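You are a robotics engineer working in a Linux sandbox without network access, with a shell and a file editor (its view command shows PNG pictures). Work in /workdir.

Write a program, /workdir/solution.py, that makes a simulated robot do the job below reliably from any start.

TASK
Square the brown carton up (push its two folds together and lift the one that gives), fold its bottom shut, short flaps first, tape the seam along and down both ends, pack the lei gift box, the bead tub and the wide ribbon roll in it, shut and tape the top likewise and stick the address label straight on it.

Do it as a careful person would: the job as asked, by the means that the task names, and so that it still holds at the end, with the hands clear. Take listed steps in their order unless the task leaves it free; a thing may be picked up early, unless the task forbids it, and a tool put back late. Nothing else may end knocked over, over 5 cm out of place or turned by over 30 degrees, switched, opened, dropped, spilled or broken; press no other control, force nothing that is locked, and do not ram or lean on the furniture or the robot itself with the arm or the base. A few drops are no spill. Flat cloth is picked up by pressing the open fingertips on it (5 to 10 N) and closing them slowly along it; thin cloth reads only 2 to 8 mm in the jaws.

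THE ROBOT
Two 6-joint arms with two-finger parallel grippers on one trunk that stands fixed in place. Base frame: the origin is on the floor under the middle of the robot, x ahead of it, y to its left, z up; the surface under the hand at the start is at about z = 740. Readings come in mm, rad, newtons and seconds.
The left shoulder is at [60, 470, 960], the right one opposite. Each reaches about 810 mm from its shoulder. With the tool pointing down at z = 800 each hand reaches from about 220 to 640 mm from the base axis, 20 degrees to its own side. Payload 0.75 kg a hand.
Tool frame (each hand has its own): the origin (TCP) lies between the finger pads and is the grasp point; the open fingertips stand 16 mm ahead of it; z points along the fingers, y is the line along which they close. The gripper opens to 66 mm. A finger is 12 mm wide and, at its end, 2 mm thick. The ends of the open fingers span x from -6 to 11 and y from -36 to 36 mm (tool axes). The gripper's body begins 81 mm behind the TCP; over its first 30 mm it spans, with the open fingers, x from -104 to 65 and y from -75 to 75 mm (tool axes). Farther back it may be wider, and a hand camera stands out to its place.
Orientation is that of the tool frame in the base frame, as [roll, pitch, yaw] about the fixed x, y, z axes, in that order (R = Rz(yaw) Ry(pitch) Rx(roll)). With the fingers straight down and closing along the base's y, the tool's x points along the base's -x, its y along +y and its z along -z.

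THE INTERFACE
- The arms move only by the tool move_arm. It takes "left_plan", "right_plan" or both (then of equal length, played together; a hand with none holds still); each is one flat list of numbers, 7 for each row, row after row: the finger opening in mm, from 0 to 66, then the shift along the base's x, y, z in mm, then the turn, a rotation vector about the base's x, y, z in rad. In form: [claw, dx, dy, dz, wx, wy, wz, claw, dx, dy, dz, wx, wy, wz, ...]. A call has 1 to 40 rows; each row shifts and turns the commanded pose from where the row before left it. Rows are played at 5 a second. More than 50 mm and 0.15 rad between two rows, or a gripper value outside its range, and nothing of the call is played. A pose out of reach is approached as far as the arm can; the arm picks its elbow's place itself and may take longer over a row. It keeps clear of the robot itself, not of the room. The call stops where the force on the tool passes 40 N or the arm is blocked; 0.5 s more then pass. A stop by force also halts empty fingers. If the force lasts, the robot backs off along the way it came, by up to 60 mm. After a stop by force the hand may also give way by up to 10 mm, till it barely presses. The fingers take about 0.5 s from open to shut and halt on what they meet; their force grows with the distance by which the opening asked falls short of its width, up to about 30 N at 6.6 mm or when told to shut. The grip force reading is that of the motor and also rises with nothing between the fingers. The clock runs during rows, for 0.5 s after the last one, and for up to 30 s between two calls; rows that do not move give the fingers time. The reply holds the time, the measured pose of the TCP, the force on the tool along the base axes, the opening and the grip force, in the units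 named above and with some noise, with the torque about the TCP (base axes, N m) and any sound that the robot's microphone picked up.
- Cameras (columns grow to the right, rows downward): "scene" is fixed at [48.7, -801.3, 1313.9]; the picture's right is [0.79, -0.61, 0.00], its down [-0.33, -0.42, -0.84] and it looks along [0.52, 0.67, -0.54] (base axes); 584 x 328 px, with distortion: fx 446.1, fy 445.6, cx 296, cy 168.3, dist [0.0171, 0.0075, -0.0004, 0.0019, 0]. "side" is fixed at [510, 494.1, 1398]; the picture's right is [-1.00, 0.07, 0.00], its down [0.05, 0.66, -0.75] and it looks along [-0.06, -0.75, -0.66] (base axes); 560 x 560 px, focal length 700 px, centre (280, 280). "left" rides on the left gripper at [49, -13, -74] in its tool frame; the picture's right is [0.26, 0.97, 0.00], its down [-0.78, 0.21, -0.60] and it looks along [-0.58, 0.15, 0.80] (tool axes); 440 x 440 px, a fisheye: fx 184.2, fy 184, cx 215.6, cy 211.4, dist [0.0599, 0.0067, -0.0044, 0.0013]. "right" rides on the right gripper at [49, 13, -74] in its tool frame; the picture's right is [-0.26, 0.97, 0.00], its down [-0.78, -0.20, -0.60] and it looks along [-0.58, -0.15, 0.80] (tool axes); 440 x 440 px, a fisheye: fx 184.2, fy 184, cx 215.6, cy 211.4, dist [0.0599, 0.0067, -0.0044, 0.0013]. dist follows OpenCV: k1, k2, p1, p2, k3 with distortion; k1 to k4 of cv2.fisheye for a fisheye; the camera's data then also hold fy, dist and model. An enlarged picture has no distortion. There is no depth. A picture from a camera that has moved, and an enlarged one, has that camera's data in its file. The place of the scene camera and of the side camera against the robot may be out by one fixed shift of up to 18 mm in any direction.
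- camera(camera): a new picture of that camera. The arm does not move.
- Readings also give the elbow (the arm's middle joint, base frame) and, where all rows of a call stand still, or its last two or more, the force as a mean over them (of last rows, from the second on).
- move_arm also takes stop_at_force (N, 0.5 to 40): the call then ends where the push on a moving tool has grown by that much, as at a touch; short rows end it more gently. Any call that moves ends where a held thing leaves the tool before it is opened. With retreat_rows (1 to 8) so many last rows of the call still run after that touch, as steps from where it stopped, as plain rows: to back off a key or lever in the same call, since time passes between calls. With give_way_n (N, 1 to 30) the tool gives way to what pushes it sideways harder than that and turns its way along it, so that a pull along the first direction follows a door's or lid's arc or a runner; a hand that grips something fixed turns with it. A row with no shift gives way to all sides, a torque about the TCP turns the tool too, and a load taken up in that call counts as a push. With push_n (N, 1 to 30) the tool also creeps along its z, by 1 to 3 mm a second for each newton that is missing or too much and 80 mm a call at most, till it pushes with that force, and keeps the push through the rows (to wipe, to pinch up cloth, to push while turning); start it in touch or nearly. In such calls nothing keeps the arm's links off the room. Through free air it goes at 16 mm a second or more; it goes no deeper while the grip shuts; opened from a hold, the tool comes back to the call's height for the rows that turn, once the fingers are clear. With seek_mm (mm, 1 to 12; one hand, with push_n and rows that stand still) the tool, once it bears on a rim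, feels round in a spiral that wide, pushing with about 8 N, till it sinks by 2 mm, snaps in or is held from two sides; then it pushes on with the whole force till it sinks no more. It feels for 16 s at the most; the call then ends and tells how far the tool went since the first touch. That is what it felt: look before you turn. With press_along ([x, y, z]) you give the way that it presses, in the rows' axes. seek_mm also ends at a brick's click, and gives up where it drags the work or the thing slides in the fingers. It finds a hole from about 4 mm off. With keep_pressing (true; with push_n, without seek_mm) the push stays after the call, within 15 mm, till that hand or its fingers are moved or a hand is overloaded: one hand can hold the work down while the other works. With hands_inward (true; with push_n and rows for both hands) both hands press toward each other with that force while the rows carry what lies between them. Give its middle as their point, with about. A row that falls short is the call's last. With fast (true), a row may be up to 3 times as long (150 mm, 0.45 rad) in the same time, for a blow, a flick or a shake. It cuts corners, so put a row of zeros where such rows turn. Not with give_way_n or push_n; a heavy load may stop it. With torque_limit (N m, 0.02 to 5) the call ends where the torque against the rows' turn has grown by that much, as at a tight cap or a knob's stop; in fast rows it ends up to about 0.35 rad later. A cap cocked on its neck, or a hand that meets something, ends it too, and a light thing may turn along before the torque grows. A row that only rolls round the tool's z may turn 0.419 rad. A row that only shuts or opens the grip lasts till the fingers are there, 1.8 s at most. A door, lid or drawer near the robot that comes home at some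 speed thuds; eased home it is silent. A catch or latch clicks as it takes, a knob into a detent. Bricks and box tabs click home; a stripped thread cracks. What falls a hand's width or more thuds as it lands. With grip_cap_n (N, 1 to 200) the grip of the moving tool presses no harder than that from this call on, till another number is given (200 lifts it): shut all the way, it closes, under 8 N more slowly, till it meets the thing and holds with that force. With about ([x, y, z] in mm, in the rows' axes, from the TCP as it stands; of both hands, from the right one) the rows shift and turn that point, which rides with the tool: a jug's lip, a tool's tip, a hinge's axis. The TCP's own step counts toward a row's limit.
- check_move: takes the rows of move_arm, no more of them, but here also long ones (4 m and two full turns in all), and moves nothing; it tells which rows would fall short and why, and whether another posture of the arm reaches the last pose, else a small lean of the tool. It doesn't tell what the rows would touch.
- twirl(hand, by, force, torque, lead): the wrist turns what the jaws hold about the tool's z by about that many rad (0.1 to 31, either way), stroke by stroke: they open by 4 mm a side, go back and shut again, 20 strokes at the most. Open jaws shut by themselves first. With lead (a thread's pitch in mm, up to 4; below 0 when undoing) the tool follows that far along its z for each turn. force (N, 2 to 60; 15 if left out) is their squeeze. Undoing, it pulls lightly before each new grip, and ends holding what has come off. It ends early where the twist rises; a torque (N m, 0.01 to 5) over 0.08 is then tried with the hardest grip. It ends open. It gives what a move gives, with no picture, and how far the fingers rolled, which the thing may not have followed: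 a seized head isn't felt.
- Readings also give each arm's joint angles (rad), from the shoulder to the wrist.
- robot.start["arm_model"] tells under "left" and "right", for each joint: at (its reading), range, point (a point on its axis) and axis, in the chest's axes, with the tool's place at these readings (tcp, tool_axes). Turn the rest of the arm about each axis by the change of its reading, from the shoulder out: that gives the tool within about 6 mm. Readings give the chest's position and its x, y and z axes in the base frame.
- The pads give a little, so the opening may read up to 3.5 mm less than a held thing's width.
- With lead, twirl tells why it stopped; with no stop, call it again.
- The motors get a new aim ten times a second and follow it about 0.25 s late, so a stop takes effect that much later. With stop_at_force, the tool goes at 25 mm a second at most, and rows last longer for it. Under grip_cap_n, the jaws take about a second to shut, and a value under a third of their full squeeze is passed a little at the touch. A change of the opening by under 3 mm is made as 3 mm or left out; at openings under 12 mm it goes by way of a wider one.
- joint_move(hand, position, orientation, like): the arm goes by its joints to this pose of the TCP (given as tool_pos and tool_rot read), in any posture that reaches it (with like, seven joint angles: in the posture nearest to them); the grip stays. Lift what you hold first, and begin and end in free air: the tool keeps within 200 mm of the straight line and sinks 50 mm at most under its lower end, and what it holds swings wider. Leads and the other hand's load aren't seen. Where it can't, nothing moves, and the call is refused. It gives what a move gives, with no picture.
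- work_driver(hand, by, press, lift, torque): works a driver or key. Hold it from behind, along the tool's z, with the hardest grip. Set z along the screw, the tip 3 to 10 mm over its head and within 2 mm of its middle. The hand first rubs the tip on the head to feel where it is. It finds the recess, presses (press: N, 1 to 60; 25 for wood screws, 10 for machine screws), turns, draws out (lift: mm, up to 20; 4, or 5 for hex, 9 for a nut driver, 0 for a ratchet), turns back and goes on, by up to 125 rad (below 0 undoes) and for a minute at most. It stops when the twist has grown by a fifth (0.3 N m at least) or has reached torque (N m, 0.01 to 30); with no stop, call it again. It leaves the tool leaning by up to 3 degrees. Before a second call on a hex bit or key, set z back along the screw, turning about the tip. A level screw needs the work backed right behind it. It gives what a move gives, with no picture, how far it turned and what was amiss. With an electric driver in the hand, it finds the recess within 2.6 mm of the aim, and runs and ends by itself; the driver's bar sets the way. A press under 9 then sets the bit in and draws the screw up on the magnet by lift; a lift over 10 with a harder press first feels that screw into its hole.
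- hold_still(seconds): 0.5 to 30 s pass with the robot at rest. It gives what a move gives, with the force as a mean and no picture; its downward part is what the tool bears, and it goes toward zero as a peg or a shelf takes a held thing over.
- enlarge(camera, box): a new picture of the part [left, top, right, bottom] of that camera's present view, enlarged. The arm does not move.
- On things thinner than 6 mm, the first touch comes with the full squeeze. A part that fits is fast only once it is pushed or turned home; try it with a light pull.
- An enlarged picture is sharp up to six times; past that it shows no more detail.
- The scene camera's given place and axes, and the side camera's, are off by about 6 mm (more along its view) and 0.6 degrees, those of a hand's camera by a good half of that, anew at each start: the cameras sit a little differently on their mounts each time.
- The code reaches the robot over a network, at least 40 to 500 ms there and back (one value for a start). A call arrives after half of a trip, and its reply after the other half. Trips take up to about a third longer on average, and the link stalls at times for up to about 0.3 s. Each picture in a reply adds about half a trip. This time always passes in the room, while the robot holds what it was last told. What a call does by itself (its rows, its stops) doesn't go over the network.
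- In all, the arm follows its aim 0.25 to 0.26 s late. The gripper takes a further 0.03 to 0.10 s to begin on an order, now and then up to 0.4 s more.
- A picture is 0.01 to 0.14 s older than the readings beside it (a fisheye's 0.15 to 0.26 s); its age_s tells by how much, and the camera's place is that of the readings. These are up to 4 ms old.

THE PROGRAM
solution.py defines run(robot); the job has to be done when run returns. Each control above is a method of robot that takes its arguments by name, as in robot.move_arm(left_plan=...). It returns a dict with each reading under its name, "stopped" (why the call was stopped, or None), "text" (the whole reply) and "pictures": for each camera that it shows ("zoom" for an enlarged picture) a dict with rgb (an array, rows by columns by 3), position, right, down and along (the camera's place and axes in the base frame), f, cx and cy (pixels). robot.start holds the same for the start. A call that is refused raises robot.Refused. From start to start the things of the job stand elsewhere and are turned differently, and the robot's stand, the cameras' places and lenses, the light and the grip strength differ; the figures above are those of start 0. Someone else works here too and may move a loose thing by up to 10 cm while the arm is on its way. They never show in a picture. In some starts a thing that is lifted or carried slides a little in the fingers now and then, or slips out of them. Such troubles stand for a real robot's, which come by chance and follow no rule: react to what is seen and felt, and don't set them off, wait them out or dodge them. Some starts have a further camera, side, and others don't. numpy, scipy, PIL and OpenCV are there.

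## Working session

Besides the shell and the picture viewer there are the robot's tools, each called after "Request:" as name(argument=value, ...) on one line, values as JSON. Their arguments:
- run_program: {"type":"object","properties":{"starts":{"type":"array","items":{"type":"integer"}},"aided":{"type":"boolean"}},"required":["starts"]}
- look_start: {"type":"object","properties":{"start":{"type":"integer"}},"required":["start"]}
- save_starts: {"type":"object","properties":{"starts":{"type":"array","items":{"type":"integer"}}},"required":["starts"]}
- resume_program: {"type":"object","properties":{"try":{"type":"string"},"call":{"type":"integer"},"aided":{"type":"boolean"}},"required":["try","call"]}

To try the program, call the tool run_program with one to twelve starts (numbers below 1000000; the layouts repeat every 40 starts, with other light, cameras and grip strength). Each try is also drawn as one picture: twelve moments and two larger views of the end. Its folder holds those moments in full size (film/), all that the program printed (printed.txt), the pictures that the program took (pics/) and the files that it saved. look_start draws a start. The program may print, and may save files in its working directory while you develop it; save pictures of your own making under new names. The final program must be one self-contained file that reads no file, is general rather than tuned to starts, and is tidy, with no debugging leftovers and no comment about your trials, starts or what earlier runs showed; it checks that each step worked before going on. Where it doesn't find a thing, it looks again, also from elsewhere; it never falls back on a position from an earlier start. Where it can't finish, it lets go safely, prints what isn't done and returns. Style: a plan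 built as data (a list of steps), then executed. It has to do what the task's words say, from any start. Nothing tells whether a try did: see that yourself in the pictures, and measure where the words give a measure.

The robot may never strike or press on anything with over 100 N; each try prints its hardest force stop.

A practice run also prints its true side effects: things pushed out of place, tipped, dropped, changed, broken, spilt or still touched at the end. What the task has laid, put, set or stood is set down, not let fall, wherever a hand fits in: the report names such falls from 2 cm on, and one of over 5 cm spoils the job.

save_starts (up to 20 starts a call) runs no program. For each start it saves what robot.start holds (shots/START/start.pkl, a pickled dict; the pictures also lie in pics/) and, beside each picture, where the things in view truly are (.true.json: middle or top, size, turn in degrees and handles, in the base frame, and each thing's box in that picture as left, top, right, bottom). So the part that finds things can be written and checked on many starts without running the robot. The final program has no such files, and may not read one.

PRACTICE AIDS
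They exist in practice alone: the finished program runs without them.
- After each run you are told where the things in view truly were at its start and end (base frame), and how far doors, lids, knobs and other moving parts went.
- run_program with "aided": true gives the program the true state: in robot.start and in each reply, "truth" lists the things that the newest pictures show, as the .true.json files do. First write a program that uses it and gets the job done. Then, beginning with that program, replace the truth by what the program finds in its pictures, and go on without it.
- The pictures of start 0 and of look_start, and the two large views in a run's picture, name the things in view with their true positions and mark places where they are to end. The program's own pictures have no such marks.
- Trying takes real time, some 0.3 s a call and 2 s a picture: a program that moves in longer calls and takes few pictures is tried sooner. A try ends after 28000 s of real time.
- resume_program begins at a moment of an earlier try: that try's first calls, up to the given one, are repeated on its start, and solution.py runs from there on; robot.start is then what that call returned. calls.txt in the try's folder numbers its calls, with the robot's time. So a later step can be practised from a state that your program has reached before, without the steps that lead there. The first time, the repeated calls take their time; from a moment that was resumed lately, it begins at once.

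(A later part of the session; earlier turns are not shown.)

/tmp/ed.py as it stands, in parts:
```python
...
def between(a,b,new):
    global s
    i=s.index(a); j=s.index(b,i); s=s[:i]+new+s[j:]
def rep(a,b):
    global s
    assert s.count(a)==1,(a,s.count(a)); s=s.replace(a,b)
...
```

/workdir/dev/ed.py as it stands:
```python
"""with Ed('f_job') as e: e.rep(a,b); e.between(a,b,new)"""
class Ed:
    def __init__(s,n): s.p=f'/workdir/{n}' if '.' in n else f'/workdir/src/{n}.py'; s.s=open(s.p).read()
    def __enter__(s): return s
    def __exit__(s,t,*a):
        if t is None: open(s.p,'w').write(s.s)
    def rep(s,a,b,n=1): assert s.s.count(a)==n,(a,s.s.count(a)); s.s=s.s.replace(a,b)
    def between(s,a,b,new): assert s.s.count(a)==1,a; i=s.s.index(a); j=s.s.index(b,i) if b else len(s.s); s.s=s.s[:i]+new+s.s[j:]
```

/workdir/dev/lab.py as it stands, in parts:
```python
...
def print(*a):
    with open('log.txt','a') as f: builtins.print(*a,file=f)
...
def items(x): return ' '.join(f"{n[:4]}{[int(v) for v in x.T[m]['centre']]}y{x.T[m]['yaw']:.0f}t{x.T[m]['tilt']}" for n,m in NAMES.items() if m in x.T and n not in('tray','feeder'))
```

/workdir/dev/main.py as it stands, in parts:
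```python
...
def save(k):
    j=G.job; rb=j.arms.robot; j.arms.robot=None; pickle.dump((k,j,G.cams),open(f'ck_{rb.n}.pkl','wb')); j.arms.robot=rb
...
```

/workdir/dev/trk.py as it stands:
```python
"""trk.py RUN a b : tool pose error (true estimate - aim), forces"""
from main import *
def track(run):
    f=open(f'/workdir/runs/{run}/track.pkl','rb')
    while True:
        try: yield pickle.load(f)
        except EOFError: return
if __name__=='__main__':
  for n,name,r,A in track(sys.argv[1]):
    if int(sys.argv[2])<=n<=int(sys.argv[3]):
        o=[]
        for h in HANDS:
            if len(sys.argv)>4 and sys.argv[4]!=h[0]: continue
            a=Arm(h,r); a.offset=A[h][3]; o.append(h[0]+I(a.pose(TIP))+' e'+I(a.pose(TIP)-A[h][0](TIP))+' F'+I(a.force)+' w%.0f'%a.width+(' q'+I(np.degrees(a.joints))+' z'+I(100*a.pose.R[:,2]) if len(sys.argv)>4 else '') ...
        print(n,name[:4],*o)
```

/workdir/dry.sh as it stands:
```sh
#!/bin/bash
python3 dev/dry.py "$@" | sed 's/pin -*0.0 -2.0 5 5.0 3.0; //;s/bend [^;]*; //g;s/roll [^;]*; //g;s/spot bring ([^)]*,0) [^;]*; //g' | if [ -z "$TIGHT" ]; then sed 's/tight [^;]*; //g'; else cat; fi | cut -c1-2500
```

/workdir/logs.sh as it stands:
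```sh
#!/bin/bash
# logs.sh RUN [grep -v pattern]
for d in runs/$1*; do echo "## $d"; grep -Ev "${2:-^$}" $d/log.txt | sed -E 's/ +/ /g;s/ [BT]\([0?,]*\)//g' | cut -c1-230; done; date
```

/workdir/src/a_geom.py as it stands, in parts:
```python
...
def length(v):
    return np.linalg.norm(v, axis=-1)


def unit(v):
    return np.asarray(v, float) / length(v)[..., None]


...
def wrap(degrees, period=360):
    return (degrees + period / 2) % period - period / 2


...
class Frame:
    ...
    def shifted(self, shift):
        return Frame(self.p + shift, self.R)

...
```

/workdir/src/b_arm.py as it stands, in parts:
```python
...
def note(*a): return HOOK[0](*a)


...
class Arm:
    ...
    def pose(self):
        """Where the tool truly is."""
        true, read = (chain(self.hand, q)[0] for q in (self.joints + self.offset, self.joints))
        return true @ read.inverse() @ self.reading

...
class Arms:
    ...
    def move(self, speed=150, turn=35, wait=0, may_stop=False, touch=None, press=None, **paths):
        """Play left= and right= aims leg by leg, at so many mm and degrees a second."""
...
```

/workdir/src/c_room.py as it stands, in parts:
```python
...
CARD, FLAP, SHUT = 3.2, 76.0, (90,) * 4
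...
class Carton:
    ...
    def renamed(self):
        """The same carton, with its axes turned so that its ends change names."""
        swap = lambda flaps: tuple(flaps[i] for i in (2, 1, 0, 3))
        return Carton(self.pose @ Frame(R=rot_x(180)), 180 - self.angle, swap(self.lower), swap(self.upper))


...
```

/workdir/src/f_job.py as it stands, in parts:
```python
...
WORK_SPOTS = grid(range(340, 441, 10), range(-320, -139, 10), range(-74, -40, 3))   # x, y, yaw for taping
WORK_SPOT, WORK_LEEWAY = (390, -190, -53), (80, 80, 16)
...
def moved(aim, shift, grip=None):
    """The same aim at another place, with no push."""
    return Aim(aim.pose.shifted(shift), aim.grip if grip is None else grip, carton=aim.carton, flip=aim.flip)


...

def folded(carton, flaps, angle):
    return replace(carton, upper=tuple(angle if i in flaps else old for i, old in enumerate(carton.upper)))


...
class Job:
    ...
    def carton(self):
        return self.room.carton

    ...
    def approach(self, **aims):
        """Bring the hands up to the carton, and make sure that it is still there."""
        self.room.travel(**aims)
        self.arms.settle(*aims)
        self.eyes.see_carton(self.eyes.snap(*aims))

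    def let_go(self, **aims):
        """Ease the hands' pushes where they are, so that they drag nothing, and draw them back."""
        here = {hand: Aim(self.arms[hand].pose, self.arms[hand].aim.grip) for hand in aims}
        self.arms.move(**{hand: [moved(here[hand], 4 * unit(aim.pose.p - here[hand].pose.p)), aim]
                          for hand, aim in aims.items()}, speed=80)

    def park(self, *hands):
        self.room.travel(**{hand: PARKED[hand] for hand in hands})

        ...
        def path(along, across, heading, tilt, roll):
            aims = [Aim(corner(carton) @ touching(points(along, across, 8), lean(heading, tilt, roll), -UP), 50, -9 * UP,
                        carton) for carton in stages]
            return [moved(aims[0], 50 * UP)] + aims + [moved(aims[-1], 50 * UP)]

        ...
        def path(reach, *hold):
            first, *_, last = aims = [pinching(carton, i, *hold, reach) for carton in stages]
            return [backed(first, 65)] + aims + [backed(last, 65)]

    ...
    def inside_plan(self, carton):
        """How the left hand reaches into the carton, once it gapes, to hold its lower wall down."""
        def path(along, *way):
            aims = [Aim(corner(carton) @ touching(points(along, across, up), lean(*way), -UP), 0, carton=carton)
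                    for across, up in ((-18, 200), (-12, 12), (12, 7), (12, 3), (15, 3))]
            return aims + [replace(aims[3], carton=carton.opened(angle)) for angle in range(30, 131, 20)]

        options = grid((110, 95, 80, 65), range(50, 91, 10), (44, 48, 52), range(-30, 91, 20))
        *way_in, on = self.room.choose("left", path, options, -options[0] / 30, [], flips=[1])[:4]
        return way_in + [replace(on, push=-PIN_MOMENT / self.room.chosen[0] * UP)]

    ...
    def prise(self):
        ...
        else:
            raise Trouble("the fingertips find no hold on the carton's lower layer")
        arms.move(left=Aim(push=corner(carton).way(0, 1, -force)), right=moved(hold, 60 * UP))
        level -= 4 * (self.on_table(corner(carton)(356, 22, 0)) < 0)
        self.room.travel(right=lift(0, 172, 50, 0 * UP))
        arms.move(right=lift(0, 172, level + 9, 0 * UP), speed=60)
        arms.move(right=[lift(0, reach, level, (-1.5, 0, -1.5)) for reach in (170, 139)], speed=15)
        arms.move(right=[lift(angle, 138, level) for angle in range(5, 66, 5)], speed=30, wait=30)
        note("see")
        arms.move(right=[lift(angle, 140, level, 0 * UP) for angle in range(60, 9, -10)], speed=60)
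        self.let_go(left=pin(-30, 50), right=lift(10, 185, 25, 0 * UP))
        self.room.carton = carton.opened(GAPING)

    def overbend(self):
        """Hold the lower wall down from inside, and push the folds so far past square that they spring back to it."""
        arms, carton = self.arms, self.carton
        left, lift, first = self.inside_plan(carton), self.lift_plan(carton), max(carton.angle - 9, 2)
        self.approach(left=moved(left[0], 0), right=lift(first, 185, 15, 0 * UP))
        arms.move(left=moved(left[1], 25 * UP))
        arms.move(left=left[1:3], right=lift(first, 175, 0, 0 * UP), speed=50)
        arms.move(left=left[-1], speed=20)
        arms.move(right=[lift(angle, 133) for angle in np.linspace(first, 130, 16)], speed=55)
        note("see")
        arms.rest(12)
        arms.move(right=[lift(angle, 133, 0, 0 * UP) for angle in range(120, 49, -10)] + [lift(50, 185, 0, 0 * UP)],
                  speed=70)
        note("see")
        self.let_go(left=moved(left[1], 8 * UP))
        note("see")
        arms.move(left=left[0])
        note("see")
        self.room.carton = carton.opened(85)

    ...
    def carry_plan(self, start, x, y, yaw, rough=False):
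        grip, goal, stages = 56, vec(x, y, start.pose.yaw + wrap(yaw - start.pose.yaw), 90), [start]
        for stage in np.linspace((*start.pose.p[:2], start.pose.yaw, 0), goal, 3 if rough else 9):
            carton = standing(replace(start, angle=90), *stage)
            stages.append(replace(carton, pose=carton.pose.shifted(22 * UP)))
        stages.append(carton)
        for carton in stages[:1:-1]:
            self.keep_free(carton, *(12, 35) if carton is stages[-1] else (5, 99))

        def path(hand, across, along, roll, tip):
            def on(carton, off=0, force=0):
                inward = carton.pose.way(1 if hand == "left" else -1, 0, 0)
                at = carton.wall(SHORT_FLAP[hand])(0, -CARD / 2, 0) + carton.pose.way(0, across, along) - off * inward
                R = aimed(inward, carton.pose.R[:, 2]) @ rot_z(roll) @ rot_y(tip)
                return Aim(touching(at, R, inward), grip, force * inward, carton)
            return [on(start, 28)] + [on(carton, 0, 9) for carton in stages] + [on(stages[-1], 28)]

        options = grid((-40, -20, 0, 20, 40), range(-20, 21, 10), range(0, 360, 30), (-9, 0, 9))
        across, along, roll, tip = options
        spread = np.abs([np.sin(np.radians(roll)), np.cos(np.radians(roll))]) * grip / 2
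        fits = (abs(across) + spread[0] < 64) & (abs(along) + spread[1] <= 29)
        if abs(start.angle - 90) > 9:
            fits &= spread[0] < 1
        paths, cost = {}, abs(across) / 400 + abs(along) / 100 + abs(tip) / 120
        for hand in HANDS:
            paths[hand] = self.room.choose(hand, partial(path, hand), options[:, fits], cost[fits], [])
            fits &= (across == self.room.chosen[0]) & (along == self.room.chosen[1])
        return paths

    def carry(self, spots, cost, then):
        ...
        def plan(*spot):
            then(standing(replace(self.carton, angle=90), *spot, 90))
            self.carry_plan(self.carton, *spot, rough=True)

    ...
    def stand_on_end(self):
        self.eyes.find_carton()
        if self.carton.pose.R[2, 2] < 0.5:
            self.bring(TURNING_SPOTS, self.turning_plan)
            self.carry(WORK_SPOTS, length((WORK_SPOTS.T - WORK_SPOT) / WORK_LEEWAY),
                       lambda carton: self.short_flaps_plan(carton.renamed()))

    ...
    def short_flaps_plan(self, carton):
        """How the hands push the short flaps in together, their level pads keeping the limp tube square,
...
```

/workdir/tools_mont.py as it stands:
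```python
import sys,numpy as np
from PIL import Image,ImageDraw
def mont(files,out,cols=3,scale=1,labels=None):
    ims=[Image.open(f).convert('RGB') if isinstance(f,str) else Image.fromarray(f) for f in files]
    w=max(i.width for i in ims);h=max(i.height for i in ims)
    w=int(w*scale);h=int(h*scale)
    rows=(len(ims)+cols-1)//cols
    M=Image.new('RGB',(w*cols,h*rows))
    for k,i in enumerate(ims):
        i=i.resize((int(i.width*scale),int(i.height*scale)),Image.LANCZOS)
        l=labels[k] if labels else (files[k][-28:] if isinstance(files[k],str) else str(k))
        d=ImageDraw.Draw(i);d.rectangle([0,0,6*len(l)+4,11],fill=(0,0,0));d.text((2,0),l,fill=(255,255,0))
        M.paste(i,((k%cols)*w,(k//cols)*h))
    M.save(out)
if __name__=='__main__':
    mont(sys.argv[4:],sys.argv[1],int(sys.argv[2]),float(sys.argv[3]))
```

Request:
resume_program(try="111_start33", call=110, aided=true)

```text
start 33: the program ran to its end; ended at 406 s after 65 calls; force stops 0; side effects: none; picture: runs/112_start33/film.png
truly, at the start (base frame, mm): brown carton middle [398.0, -125.0, 742.0], turned -65.0 degrees; lei gift box middle [408.0, 184.0, 763.0], turned -72.0 degrees; brown carton inside top [357.0, -144.0, 818.0], turned -65.0 degrees; bead tub middle [325.0, 204.0, 767.0], turned -74.0 degrees; wide ribbon roll middle [347.0, 125.0, 764.0], turned -84.0 degrees; address label middle [537.0, 118.0, 815.0], turned -89.0 degrees; order tray middle [370.0, 173.0, 746.0], turned -74.0 degrees; label feeder middle [563.0, 119.0, 777.0], turned -89.0 degrees; brown carton left top flap middle [461.0, -58.0, 748.0], turned to 0.0 degrees (shut 90.0, open 0.0); brown carton left bottom flap middle [306.0, -128.0, 748.0], turned to 0.0 degrees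 (shut 90.0, open 0.0); brown carton left wall middle [383.0, -93.0, 748.0], turned to 2.0 degrees (shut 90.0, open 0.0); brown carton front bottom flap middle [317.0, -162.0, 742.0], turned to 0.0 degrees (shut 90.0, open 0.0); brown carton front top flap middle [479.0, -88.0, 742.0], turned to 0.0 degrees (shut 90.0, open 0.0); brown carton back bottom flap middle [380.0, -298.0, 751.0], turned to 0.0 degrees (shut 90.0, open 0.0); brown carton back wall middle [461.0, -261.0, 751.0], turned to 178.0 degrees (shut 90.0, open 0.0); brown carton back top flap middle [541.0, -224.0, 751.0], turned to 0.0 degrees (shut 90.0, open 0.0)
truly, at the end (base frame, mm): brown carton middle [473.0, -104.0, 742.0], turned -99.0 degrees; lei gift box middle [408.0, 184.0, 763.0], turned -72.0 degrees; brown carton inside top [429.0, -97.0, 819.0], turned -99.0 degrees; bead tub middle [325.0, 204.0, 767.0], turned -74.0 degrees; wide ribbon roll middle [347.0, 125.0, 764.0], turned -84.0 degrees; address label middle [537.0, 119.0, 815.0], turned -89.0 degrees; brown carton back bottom flap middle [383.0, -109.0, 895.0], turned to -1.3 degrees (shut 90.0, open 0.0); brown carton back wall middle [470.0, -123.0, 894.0], turned to 97.3 degrees (shut 90.0, open 0.0); brown carton right bottom flap middle [371.0, -205.0, 818.0], turned to 7.8 degrees (shut 90.0, open 0.0); brown carton left bottom flap middle [406.0, 10.0, 818.0], turned to 1.2 degrees (shut 90.0, open 0.0); brown carton right wall middle [453.0, -224.0, 818.0], turned to 82.7 degrees (shut 90.0, open 0.0); brown carton left wall middle [490.0, -3.0, 818.0], turned to 82.7 degrees (shut 90.0, open 0.0); brown carton back top flap middle [558.0, -138.0, 894.0], turned to 0.1 degrees (shut 90.0, open 0.0); brown carton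 right top flap middle [537.0, -238.0, 818.0], turned to -0.0 degrees (shut 90.0, open 0.0); brown carton left top flap middle [574.0, -17.0, 818.0], turned to 0.0 degrees (shut 90.0, open 0.0); brown carton front bottom flap middle [386.0, -90.0, 742.0], turned to -0.0 degrees (shut 90.0, open 0.0)
truly, parts that move: brown carton left top flap turns from 90 (shut) to 0 (open) degrees: 0 at the start, 0 to 0 on the way, 0 at the end; brown carton left bottom flap turns from 90 (shut) to 0 (open) degrees: 0 at the start, 0 to 8.9 on the way, 1.2 at the end; brown carton left wall turns from 90 (shut) to 0 (open) degrees: 2 at the start, 2 to 128.6 on the way, 82.7 at the end; brown carton front bottom flap turns from 90 (shut) to 0 (open) degrees: 0 at the start, -7.4 to 0 on the way, -0 at the end; brown carton front top flap turns from 90 (shut) to 0 (open) degrees: 0 at the start, 0 to 1.4 on the way, 1.4 at the end; brown carton back bottom flap turns from 90 (shut) to 0 (open) degrees: 0 at the start, -11.1 to 0 on the way, -1.3 at the end; brown carton back wall turns from 90 (shut) to 0 (open) degrees: 178 at the start, 51.4 to 178 on the way, 97.3 at the end; brown carton back top flap turns from 90 (shut) to 0 (open) degrees: 0 at the start, 0 to 0.1 on the way, 0.1 at the end
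```

```bash
cd /workdir && ./logs.sh 112 | tail -9; python3 tools_mont.py tmp/m.png 4 0.8 $(ls runs/112*/p0*.png | tail -4)
```

```text
154 tight inside_plan left (110,70,52,50) 1 (95,16,9,1)
159 appr (461,-167,-98) a22 (0,0,0,0) q0.98 err(-2,3,0,1) a(20) B(0,5,-4,1)
164 see err(-2,4,-4,1) a(127) B(-7,14,-1,1) T(0,0,1,?)
167 see err(-3,5,0,1) a(83) B(0,8,-1,1) T(?,0,1,0)
169 see err(-3,5,0,1) a(83) B(0,8,-1,1) T(?,0,1,?)
171 see err(-3,5,0,1) a(83) B(0,8,-1,1)
175 find (471,-111,-100) a83 (0,0,0,0) q0.98 err(0,2,0,-1) a(83) B(0,8,-1,1)
175 END t406 02:43
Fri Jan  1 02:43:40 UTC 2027
```

View /workdir/tmp/m.png

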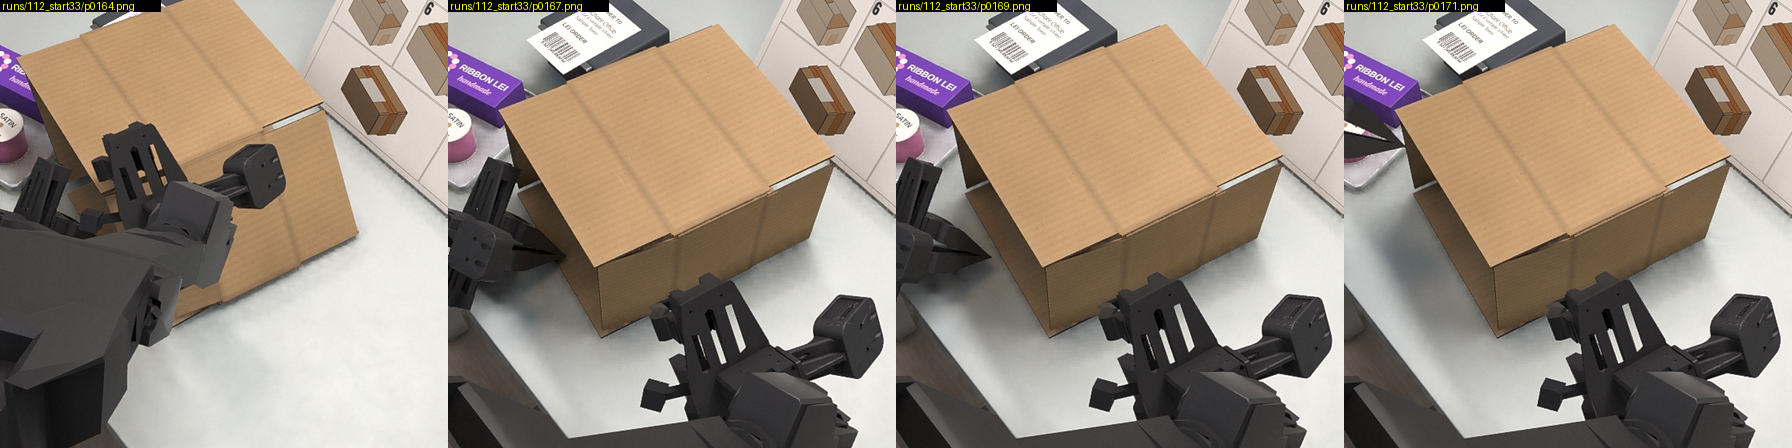

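```bash
cd /workdir && PYTHONPATH=dev python3 - <<'E'
from ed import *
with Ed('f_job') as e:
    e.rep("        note(\"see\")\n        self.let_go(left=moved(left[1], 8 * UP))\n        note(\"see\")\n        arms.move(left=left[0])\n        note(\"see\")\n",
          "        self.let_go(left=left[1])\n        note(\"see\")\n        arms.move(left=left[0])\n")
    e.rep("for across, up in ((-18, 200), (-12, 12), (12, 7), (12, 3), (15, 3))]","for across, up in ((-28, 200), (-26, 90), (-10, 12), (12, 7), (12, 3), (15, 3))]")
    e.rep("[replace(aims[3], carton","[replace(aims[4], carton")
    e.rep("[], flips=[1])[:4]","[], flips=[1])[:5]")
    e.rep("self.approach(left=moved(left[0], 0), right","self.approach(left=left[1], right")
    e.rep("        arms.move(left=moved(left[1], 25 * UP))\n        arms.move(left=left[1:3], right","        arms.move(left=left[2:4], right")
    e.between("        here = {hand: Aim(self.arms[hand].pose, self.arms[hand].aim.grip) for hand in aims}","    def park",
'''        eased = {hand: Aim(arm.pose.shifted(-4 * unit(arm.aim.push - 0.1 * UP)), arm.aim.grip)
                 for hand, arm in self.arms.arm.items()}
        self.arms.move(**{hand: [eased[hand]] * 3 + [aim] for hand, aim in aims.items()}, speed=80)

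''')
    e.rep("wrap(yaw - start.pose.yaw), 90), [start]","wrap(yaw - start.pose.yaw), quarter(start)), [start]")
    e.rep("*spot, 90))","*spot, quarter(self.carton)))")
    e.rep('''length((WORK_SPOTS.T - WORK_SPOT) / WORK_LEEWAY),
                       lambda carton: self.short_flaps_plan(carton.renamed()))''',"length((WORK_SPOTS.T - WORK_SPOT) / WORK_LEEWAY), self.short_flaps_plan)")
    e.rep("def folded(carton",'''def quarter(carton):
    """The carton's next turn: first its near end, the bottom, goes up; once that is shut, it goes back and on down."""
    return 90 if carton.upper == SHUT else -90


def folded(carton''')
E
grep -n "def park" -B8 src/f_job.py | head -12; UNTIL=6 TIGHT=1 ./dry.sh 6 39 20 4 11 13 0 10
```

```text
132-        self.eyes.see_carton(self.eyes.snap(*aims))
133-
134-    def let_go(self, **aims):
135-        """Ease the hands' pushes where they are, so that they drag nothing, and draw them back."""
136-        eased = {hand: Aim(arm.pose.shifted(-4 * unit(arm.aim.push - 0.1 * UP)), arm.aim.grip)
137-                 for hand, arm in self.arms.arm.items()}
138-        self.arms.move(**{hand: [eased[hand]] * 3 + [aim] for hand, aim in aims.items()}, speed=80)
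139-
140:    def park(self, *hands):
#### 6
[1] [2] spot bring (450,-230,-106,1) s4.0 9s; tight drag_plan left (28,35,30,24,0) 1 (20,24,0,8); tight inside_plan left (110,70,52,50) 1 (66,11,4,1); [3] spot bring (440,-250,-70,1) s1.5 2s; spot carry (370,-170,-59) s1.9 4s; [4] [5] spot bring (360,-200,-56,1) s1.9 7s; END t559 02:47; 
#### 39
[1] [2] tight inside_plan left (65,60,52,10) 1 (78,4,6,-5); [3] spot bring (400,-250,-60,1) s3.0 3s; tight slide_plan right (44,-20,50,180) -1 (377,9,11,-2); spot carry (350,-180,-56) s2.2 5s; tight carry_plan right (40,0,330,0) 1 (63,94,1,23); [4] [5] spot bring (340,-220,-59,1) s2.4 17s; END t571 02:47; 
#### 20
[1] [2] spot bring (460,-150,-102,1) s1.5 11s; [3] spot bring (440,-150,-80,1) s0.3 3s; spot carry (360,-150,-59) s1.4 8s; [4] [5] spot bring (360,-200,-56,1) s2.2 16s; END t536 02:48; 
#### 4
[1] [2] spot bring (425,-180,-110,1) s5.0 5s; tight inside_plan left (110,80,48,70) 1 (107,14,12,1); [3] spot bring (340,-100,-90,1) s2.4 3s; tight slide_plan right (56,0,50,180) 1 (253,24,24,-3); spot carry (360,-160,-59) s1.4 6s; [4] [5] spot bring (360,-200,-56,1) s1.9 10s; END t531 02:48; 
#### 11
[1] [2] spot bring (455,-270,-105,1) s0.0 1s; tight pin_plan left (95,1) 1 (29,10,0,17); tight inside_plan left (95,70,52,50) 1 (37,14,-2,1); [3] spot bring (460,-275,-80,1) s2.6 1s; spot carry (340,-210,-59) s2.5 10s; [4] [5] END t526 02:48; 
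#### 13
[1] [2] spot bring (455,-250,-67,1) s0.0 1s; spot bring (430,-280,-114,1) s6.8 8s; tight pin_plan left (95,1) 1 (33,9,1,21); tight inside_plan left (110,70,52,70) 1 (43,6,-1,2); [3] spot bring (460,-250,-80,1) s2.0 1s; tight slide_plan right (44,-20,45,180) -1 (328,2,8,6); spot carry (390,-160,-71) s1.5 8s; [4] [5] spot bring (400,-200,-56,1) s3.5 8s; END t549 02:48; 
#### 0
[1] [2] spot bring (445,-270,-106,1) s0.0 0s; tight pin_plan left (95,1) 1 (33,9,2,21); tight inside_plan left (95,70,52,50) 1 (42,14,-1,1); [3] spot bring (460,-225,-70,1) s1.4 2s; spot carry (370,-170,-56) s2.1 7s; [4] [5] spot bring (360,-200,-56,1) s2.1 11s; END t561 02:48; 
#### 10
[1] [2] spot bring (430,-230,-106,1) s6.2 9s; tight drag_plan left (28,130,75,36,0) 1 (21,21,-2,9); tight inside_plan left (110,70,52,30) 1 (72,12,5,-1); [3] spot bring (400,-175,-80,1) s1.3 3s; spot carry (350,-160,-59) s1.3 7s; [4] [5] spot bring (360,-200,-56,1) s2.2 12s; END t572 02:49; 
```

```bash
cd /workdir && ./logs.sh 111_start25 "tight|spot|^(9|1[0-9])[0-9] " | awk '$1<400' | sed 's/q0\./q/' 
```

```text
## runs/111_start25
0 == 0 find the things t0 01:54
206 appr (481,-178,-82) a87 (0,0,0,0) q98 err(-1,6,0,1) a(87) B(?,-1,-1,1)
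209 see B(?,-1,-1,1) T(0,0,1,0)
210 == 4 fold the bottom's short flaps t482 02:02
217 find (392,-154,-64) a88 (0,0,1,-2) q97 err(0,2,0,1) a(91) B(?,-1,0,1) T(0,0,1,0)
227 appr (390,-154,-63) a91 (-1,0,1,0) q99 err(-3,6,0,2) a(91) B(?,-1,0,1) T(0,0,1,0)
229 see B(?,-1,0,1) T(0,84,1,93)
237 find (395,-156,-64) a89 (-1,49,2,49) q97 err(1,3,0,1) a(92) B(?,-1,0,1) T(0,46,1,52)
243 appr (392,-156,-63) a88 (0,48,-3,52) q97 err(-2,4,0,2) a(92) B(?,-1,0,1) T(0,46,1,52)
246 see B(0,-1,?,1) T(0,155,1,156)
247 == 5 fold the bottom's long flaps t567 02:04
251 find (394,-158,-65) a89 (0,92,2,95) q97 err(2,2,0,1) a(90) B(?,-1,0,1) T(0,92,1,93)
256 appr (393,-158,-65) a90 (-1,89,0,95) q97 err(0,2,0,1) a(90) B(?,-1,0,1) T(0,92,1,93)
265 find (379,-188,-53) a92 (-3,98,2,96) q97 err(1,1,0,1) a(88) B(0,?,0,1) T(-1,92,1,93)
271 appr (377,-186,-52) a93 (-6,98,4,95) q97 err(-3,5,0,2) a(88) B(0,?,0,1) T(-1,92,1,93)
273 bend 11.7 46.8
274 bend 16.6 46.4
275 bend 36.5 43.8
276 bend 62.8 42.5
277 bend 90.6 40.5
279 see B(0,?,0,1) T(-1,92,90,93)
283 see B(-1,?,3,1) T(90,92,90,93)
284 == 6 tape the bottom t660 02:06
288 find (377,-185,-54) a92 (53,98,55,93) q97 err(1,1,0,1) a(87) B(0,?,1,1) T(52,92,53,93)
292 gun (441,-682) (1) q97 err(8,1,0,1,0)
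301 held (124,32,146) q95 err(7,0,1)(8,-2,3)
306 appr (377,-185,-54) a97 (57,97,53,95) q97 err(-4,7,0,1) a(87) B(0,?,?,1) T(52,92,53,93)
310 held (124,33,147) q93 err(5,1,3)(5,0,4)
310 roll (139.2, 12.5, -58, (0, 0)) (-1,2,0)
313 held (126,27,150) q91 err(5,4,1)(4,3,2)
313 roll (125.2, 12.5, -58, (-7, -1)) (3,11,9)
316 held (132,20,147) q90 err(5,4,2)(5,3,2)
316 roll (125.2, 44.5, -58, (-7, 0)) (0,19,6)
319 held (128,22,147) q91 err(4,2,3)(3,1,3)
319 roll (126.2, 72.5, -50, (0, 1)) (-2,-3,-11)
322 held (128,22,147) q89 err(4,2,3)(3,0,4)
322 roll (126.2, 72.5, -50, (0, 1)) (0,3,-5)
325 held (127,26,150) q87 err(3,3,2)(2,2,2)
325 roll (91.2, 72.5, -30, (-1, 0)) (7,-2,-1)
328 held (127,25,149) q87 err(4,2,2)(3,1,3)
328 roll (91.2, 72.5, -30, (-1, 0)) (1,4,2)
331 held (119,34,146) q86 err(3,-2,8)(0,-3,8)
331 roll (91.2, 64.5, -20, (-1, -8)) (0,-2,-6)
334 held (121,35,148) q85 err(1,-1,5)(-2,-2,6)
334 roll (60, 64.5, -5, (-3, -9)) (11,5,-1)
337 held (120,35,148) q84 err(2,1,5)(-1,-1,6)
337 roll (60, 64.5, -5, (-3, -9)) (9,9,-1)
340 held (124,38,146) q86 err(2,1,4)(-1,-1,5)
340 roll (30, 64.5, 0, (-3, -9)) (-1,10,0)
341 see B(1,?,?,1) T(90,92,90,93)
346 appr (376,-177,-54) a92 (90,90,90,90) q94 err(0,4,4,1) a(87) B(1,?,?,1) T(90,92,90,93)
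350 held (124,37,148) q91 err(1,0,3)(-1,-1,4)
350 roll (-30, 64.5, 5, (-4, -9)) (-2,3,1)
353 held (127,36,147) q91 err(1,0,3)(-1,-2,3)
353 roll (-70, 64.5, 10, (-4, -9)) (-1,4,1)
356 held (127,34,147) q89 err(0,-1,3)(-2,-1,4)
356 roll (-103.2, 64.5, 12, (-4, -8)) (2,1,0)
359 held (126,33,147) q89 err(-2,0,3)(-5,-1,4)
359 roll (-133.2, 67.5, 64, (-2, 1)) (-9,-2,-1)
362 held (126,33,147) q90 err(-2,0,4)(-5,-2,5)
362 roll (-133.2, 67.5, 64, (-2, 1)) (-5,-1,0)
365 held (126,33,147) q85 err(-2,0,3)(-6,-2,4)
365 roll (-133.2, 38.5, 70, (0, -1)) (-3,1,5)
366 see B(1,?,?,1) T(90,92,90,93)
372 appr (376,-174,-52) a92 (90,90,90,90) q97 err(-1,7,3,2) a(87) B(1,?,?,1) T(90,92,90,93)
376 held (123,52,147) q84 err(-1,-1,1)(-4,-2,2)
376 roll (-125.2, 38.5, 70, (6, 0)) (6,6,14)
379 held (124,51,144) q94 err(-2,0,4)(-5,-1,5)
379 roll (-125.2, 38.5, 70, (6, 0)) (2,12,-5)
382 held (126,51,147) q80 err(3,-1,3)(2,-1,4)
382 roll (-125.2, 4.5, 66, (6, -3)) (-4,9,1)
385 held (125,50,149) q84 err(2,-2,2)(1,-2,3)
385 roll (-200.2, 32.5, 32, (0, 0)) (-3,-5,-7)
388 held (125,50,148) q85 err(1,-2,2)(1,-2,3)
388 roll (-200.2, 32.5, 32, (0, 0)) (-3,0,-6)
389 see B(1,?,?,1) T(90,92,90,93)
396 == 7 turn the carton over t841 02:10
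```

```bash
cd /workdir && ls runs/111_start25/ | grep -E "^[pf]0(38|39|40|41|42|43|77|78|79|80|81).*(png|jpg)" | tr '\n' ' '; ls runs/111_start25/pics | tail -12 | tr '\n' ' '; cd runs/111_start25; python3 ../../tools_mont.py ../../tmp/m.png 3 1 p0389.png $(ls p0*.png | awk '$1>"p0400" && $1<"p0440"') $(ls p0*.png | tail -3)
```

```text
f0382.jpg f0385.jpg f0388.jpg f0400.jpg f0410.jpg f0422.jpg f0431.jpg f0770.jpg f0773.jpg f0776.jpg f0779.jpg f0791.jpg f0795.jpg f0818.jpg p0389.png p0413.png p0434.png p0780.png p0803.png p0809.png 850_right.json 850_right.png 854_left.json 854_left.png 863_zoom.json 863_zoom.png 869_zoom.json 869_zoom.png 878_right.json 878_right.png 886_right.json 886_right.png 
```

View /workdir/tmp/m.png

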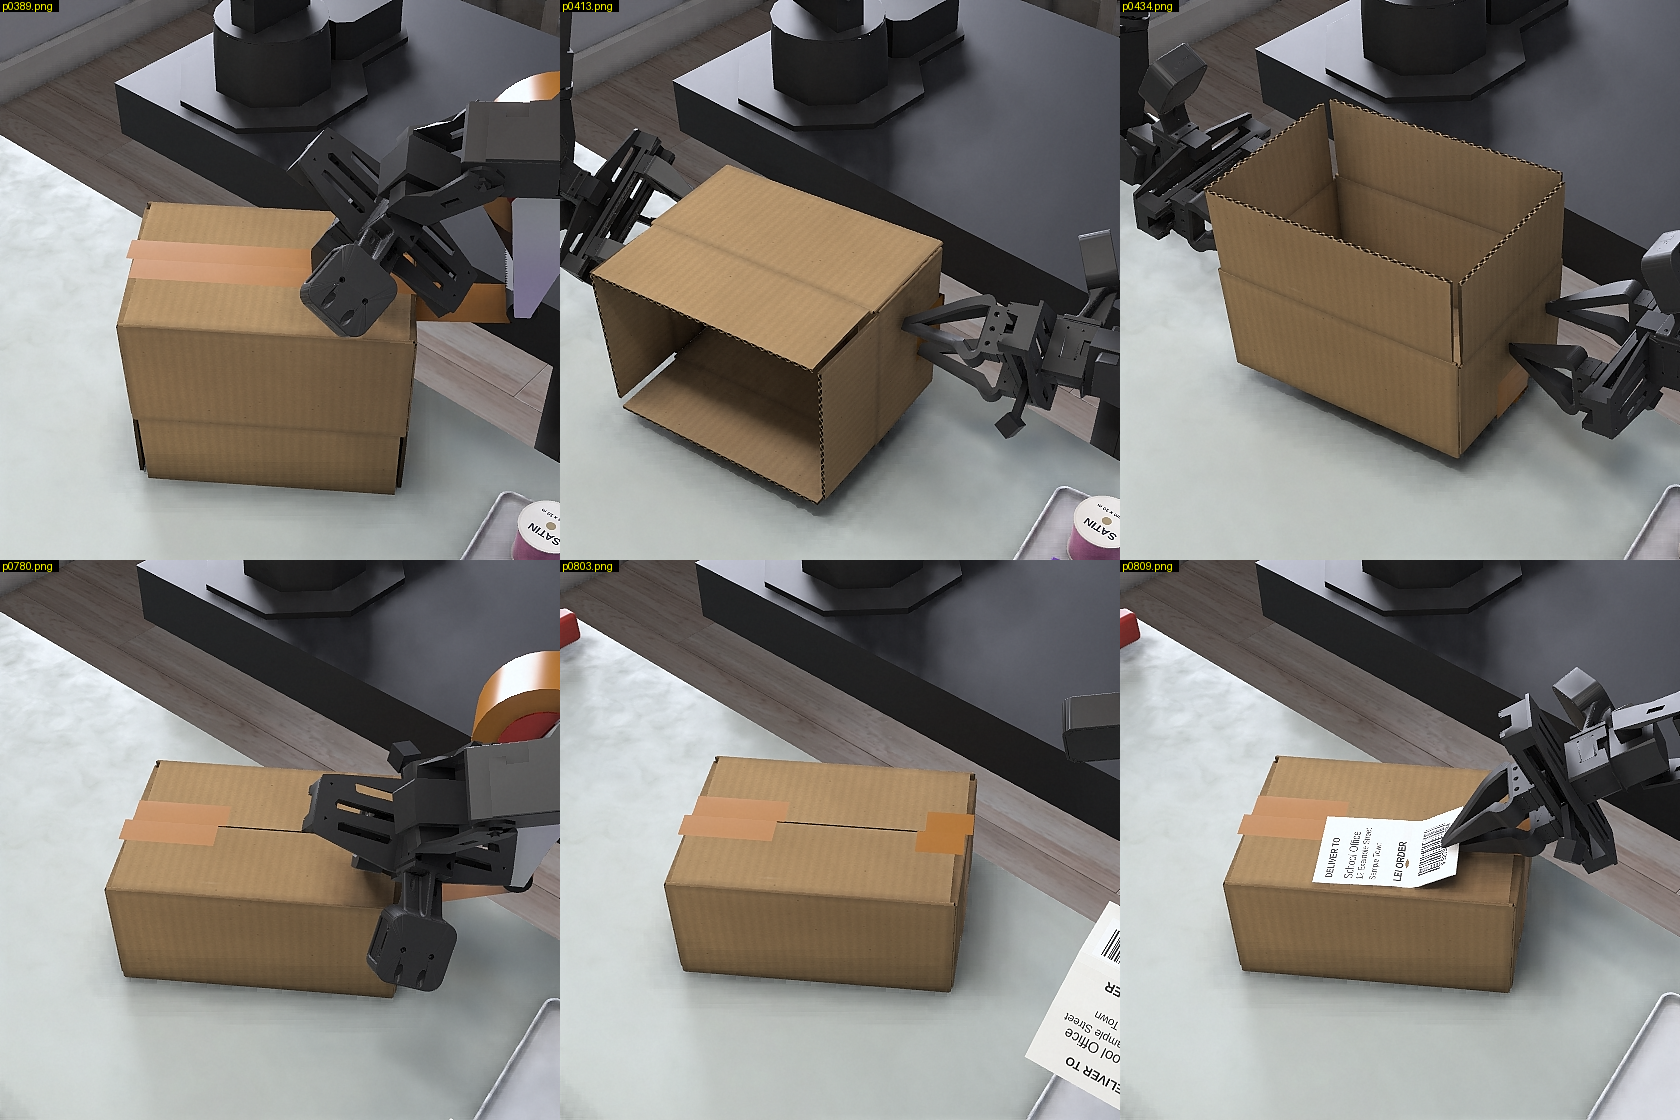

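```bash
cd /workdir; ./logs.sh 111_start25 "tight|spot" | awk '$1>657 && $1<790' | sed 's/q0\./q/' | awk '/held/{h=$3" "$4" "$5; next} {print $0, h; h=""}' | cut -c1-110; python3 dev/trk.py 111_start25 715 760 | grep move | cut -c1-110;  python3 dev/trk.py 111_start25 328 357 | grep move | cut -c1-110
```

```text
658 == 15 tape the top t1448 02:22 
666 find (389,-210,-56) a90 (52,91,53,93) q97 err(4,0,0,1) a(88) B(52,93,51,92) T(90,?,90,90) 
670 gun (443,-685) (1) q96 err(8,1,0,2,0) 
685 appr (392,-213,-57) a90 (58,91,51,93) q96 err(6,-3,0,0) a(88) B(52,93,51,92) T(90,?,90,90) (130,33,141) q9
689 roll (139.2, 12.5, -58, (0, 0)) (4,-2,-1) (129,34,145) q94 err(6,5,1)(7,4,1)
692 roll (125.2, 12.5, -58, (-7, -1)) (-1,8,3) (126,27,145) q94 err(6,2,2)(5,0,3)
695 roll (125.2, 44.5, -58, (-7, 0)) (2,18,1) (131,22,145) q93 err(6,5,1)(6,3,2)
698 roll (126.2, 72.5, -50, (0, 1)) (1,5,-6) (132,22,145) q92 err(6,5,1)(5,4,1)
701 roll (126.2, 72.5, -50, (0, 1)) (-2,1,-4) (131,22,144) q93 err(6,4,2)(5,3,3)
704 roll (91.2, 72.5, -30, (-1, 0)) (6,-5,1) (126,25,146) q90 err(4,2,3)(3,1,4)
707 roll (91.2, 72.5, -30, (-1, 0)) (4,3,3) (125,24,148) q87 err(4,2,2)(3,1,3)
710 roll (91.2, 64.5, -20, (-1, -8)) (4,4,-1) (124,34,146) q87 err(4,2,3)(2,2,3)
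713 roll (60, 64.5, -5, (-3, -9)) (12,9,-3) (124,37,144) q88 err(2,1,3)(0,0,4)
716 roll (60, 64.5, -5, (-3, -9)) (13,8,-2) (122,42,143) q88 err(1,2,4)(-2,-1,5)
719 roll (60, 64.5, -5, (-3, -9)) (12,6,-1) (120,48,142) q87 err(2,1,4)(-1,-1,5)
722 roll (60, 64.5, -5, (-3, -9)) (9,8,1) (122,51,140) q87 err(3,1,3)(0,0,4)
725 roll (30, 64.5, 0, (-3, -9)) (-20,11,1) (125,51,138) q88 err(2,1,3)(0,0,4)
728 roll (30, 64.5, 0, (-3, -9)) (-18,11,1) (128,46,138) q88 err(3,1,3)(2,0,3)
731 roll (30, 64.5, 0, (-3, -9)) (-6,11,1) (130,44,137) q89 err(3,1,1)(2,1,2)
732 see B(90,93,90,92) T(90,?,90,90) 
738 appr (387,-205,-57) a90 (90,90,90,90) q94 err(2,1,2,0) a(88) B(90,93,90,92) T(90,?,90,90) 
742 roll (-30, 64.5, 5, (-4, -9)) (-5,10,-2) (135,36,131) q90 err(1,1,4)(-2,0,5)
745 roll (-70, 64.5, 10, (-4, -9)) (5,14,0) (146,35,121) q94 err(1,1,2)(0,0,4)
748 roll (-103.2, 64.5, 12, (-4, -8)) (10,6,-1) (148,33,117) q93 err(-1,1,4)(-3,0,5)
751 roll (-133.2, 67.5, 64, (-2, 1)) (-14,7,2) (150,32,116) q93 err(-2,0,3)(-4,0,3)
754 roll (-133.2, 67.5, 64, (-2, 1)) (-6,-1,0) (149,32,117) q93 err(-2,0,3)(-3,0,3)
757 roll (-133.2, 38.5, 70, (0, -1)) (-3,2,5) (149,33,117) q92 err(-3,1,4)(-5,0,4)
758 see B(90,93,90,92) T(90,?,90,90) 
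763 appr (387,-199,-56) a90 (90,90,90,90) q91 err(1,4,3,0) a(88) B(90,93,90,92) T(90,?,90,90) 
767 roll (-125.2, 38.5, 70, (6, 0)) (5,7,12) (146,53,115) q92 err(0,0,3)(1,1,4)
770 roll (-125.2, 38.5, 70, (6, 0)) (1,9,8) (146,65,109) q94 err(0,-1,2)(0,0,2)
773 roll (-125.2, 4.5, 66, (6, -3)) (-1,6,-5) (146,64,109) q92 err(0,0,3)(1,1,2)
776 roll (-200.2, 32.5, 32, (0, 0)) (-18,-16,-10) (142,52,124) q85 err(0,0,1)(1,0,2)
779 roll (-200.2, 32.5, 32, (0, 0)) (-1,5,-4) (140,50,125) q96 err(0,-1,3)(0,-1,4)
780 see B(90,93,90,92) T(90,?,90,90) 
787 == 16 stick the label on t1648 02:27 
717 move l(345,-148,848) e(-8,9,0) F(0,-5,18) w65 r(465,-297,1025) e(-12,11,-4) F(-2,0,9) w22
720 move l(345,-148,848) e(-8,9,0) F(1,-5,19) w65 r(467,-299,1025) e(-13,14,-5) F(-1,1,10) w23
723 move l(345,-148,848) e(-8,9,0) F(1,-4,20) w65 r(448,-278,1034) e(-9,2,0) F(2,-1,10) w23
726 move l(345,-148,848) e(-8,9,0) F(-1,-4,20) w65 r(443,-271,1035) e(-9,0,0) F(2,-1,10) w22
729 move l(345,-148,848) e(-8,9,0) F(0,-3,20) w65 r(437,-263,1035) e(-8,1,0) F(3,0,10) w22
733 move l(351,-159,922) e(-2,-2,9) F(2,-4,-1) w66 r(436,-263,1035) e(-9,1,0) F(3,-1,10) w22
734 move l(391,-103,887) e(2,3,0) F(-4,4,0) w0 r(436,-263,1035) e(-9,1,0) F(1,-2,10) w22
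735 move l(393,-102,881) e(3,5,-7) F(-3,5,-1) w0 r(436,-263,1035) e(-9,1,0) F(2,-1,10) w22
736 move l(390,-104,881) e(0,2,-7) F(-5,5,1) w0 r(436,-263,1035) e(-9,1,0) F(2,-1,10) w22
739 move l(391,-104,847) e(1,2,-3) F(10,-14,21) w0 r(436,-262,1035) e(-9,1,0) F(1,-1,9) w22
740 move l(390,-103,846) e(0,3,-3) F(-1,-3,22) w0 r(393,-195,1038) e(-8,4,1) F(-1,-2,11) w22
743 move l(390,-103,846) e(0,3,-3) F(1,-4,22) w0 r(364,-146,1038) e(-7,6,2) F(1,-1,12) w22
746 move l(390,-103,846) e(0,3,-3) F(-1,-1,22) w0 r(339,-113,1040) e(-11,8,1) F(0,-2,6) w22
749 move l(390,-103,846) e(0,3,-3) F(2,-4,21) w0 r(252,16,970) e(-6,-1,0) F(0,-5,-3) w22
752 move l(390,-103,846) e(0,3,-3) F(3,-5,22) w0 r(250,25,971) e(-6,-1,0) F(0,-4,-4) w22
755 move l(390,-103,846) e(0,3,-3) F(6,-9,22) w0 r(242,34,923) e(-5,-2,-3) F(0,-5,-3) w22
759 move l(391,-106,884) e(1,0,-4) F(0,0,-2) w0 r(242,35,923) e(-5,-2,-3) F(-1,-2,-4) w22
760 move l(376,-127,883) e(4,3,-6) F(-4,6,0) w0 r(242,35,923) e(-5,-2,-3) F(0,-3,-4) w22
329 move l(343,-135,922) e(-2,6,0) F(1,-5,26) w66 r(499,-327,1085) e(-1,-2,-3) F(4,-1,5) w22
332 move l(343,-135,922) e(-2,6,-1) F(-1,-1,27) w66 r(448,-259,1106) e(-8,2,1) F(3,1,9) w22
335 move l(343,-135,922) e(-2,6,-1) F(0,-1,27) w66 r(447,-260,1107) e(-13,6,-1) F(-2,0,0) w22
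338 move l(343,-135,922) e(-2,6,-1) F(0,-2,26) w66 r(427,-234,1111) e(-7,1,-1) F(2,1,8) w22
342 move l(342,-140,988) e(-2,1,1) F(-1,2,-2) w66 r(427,-234,1111) e(-8,1,-1) F(3,0,8) w22
343 move l(378,-101,962) e(-1,-1,-1) F(-1,1,1) w0 r(427,-234,1111) e(-8,1,-1) F(2,0,8) w22
344 move l(378,-100,963) e(-1,0,0) F(-1,1,0) w0 r(427,-234,1111) e(-8,1,-1) F(2,0,8) w22
347 move l(376,-96,920) e(-2,4,-6) F(3,-5,18) w0 r(426,-233,1111) e(-8,2,-1) F(2,0,7) w22
348 move l(377,-96,920) e(-2,4,-6) F(-5,5,20) w0 r(384,-171,1114) e(-6,3,-1) F(1,-1,8) w22
351 move l(377,-96,920) e(-2,4,-6) F(-5,4,20) w0 r(348,-124,1117) e(-7,4,0) F(1,-4,7) w22
354 move l(377,-96,920) e(-2,4,-6) F(-1,0,22) w0 r(322,-90,1117) e(-9,6,-1) F(0,-4,4) w22
357 move l(377,-96,920) e(-2,4,-6) F(2,-3,20) w0 r(227,44,1047) e(-2,1,1) F(1,-6,-5) w22
```

```bash
cd /workdir && cat >> dev/trk.py <<'E'
def pic(run,n):
    for m,name,r,A in track(run):
        if m==n: return r
E
python3 - <<'E'
import json,glob,os
from PIL import Image
d='/workdir/runs/111_start25/'
calls=[l.split() for l in open(d+'calls.txt')]; cs=[int(c[0]) for c in calls if c[3] in('camera','enlarge')]
ps=[p for p in sorted(glob.glob(d+'pics/*.png')) if not os.path.basename(p).startswith('000')]
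print(len(cs),len(ps)); M=dict(zip(cs,ps))
W=Image.new('RGB',(1760,1000))
for i,n in enumerate((409,410,790,791)):
    W.paste(Image.open(M[n]).crop((0,0,440,250)).resize((880,500),Image.LANCZOS),(i%2*880,i//2*500))
W.save('/workdir/tmp/m.png')
E
```

```text
218 218
```

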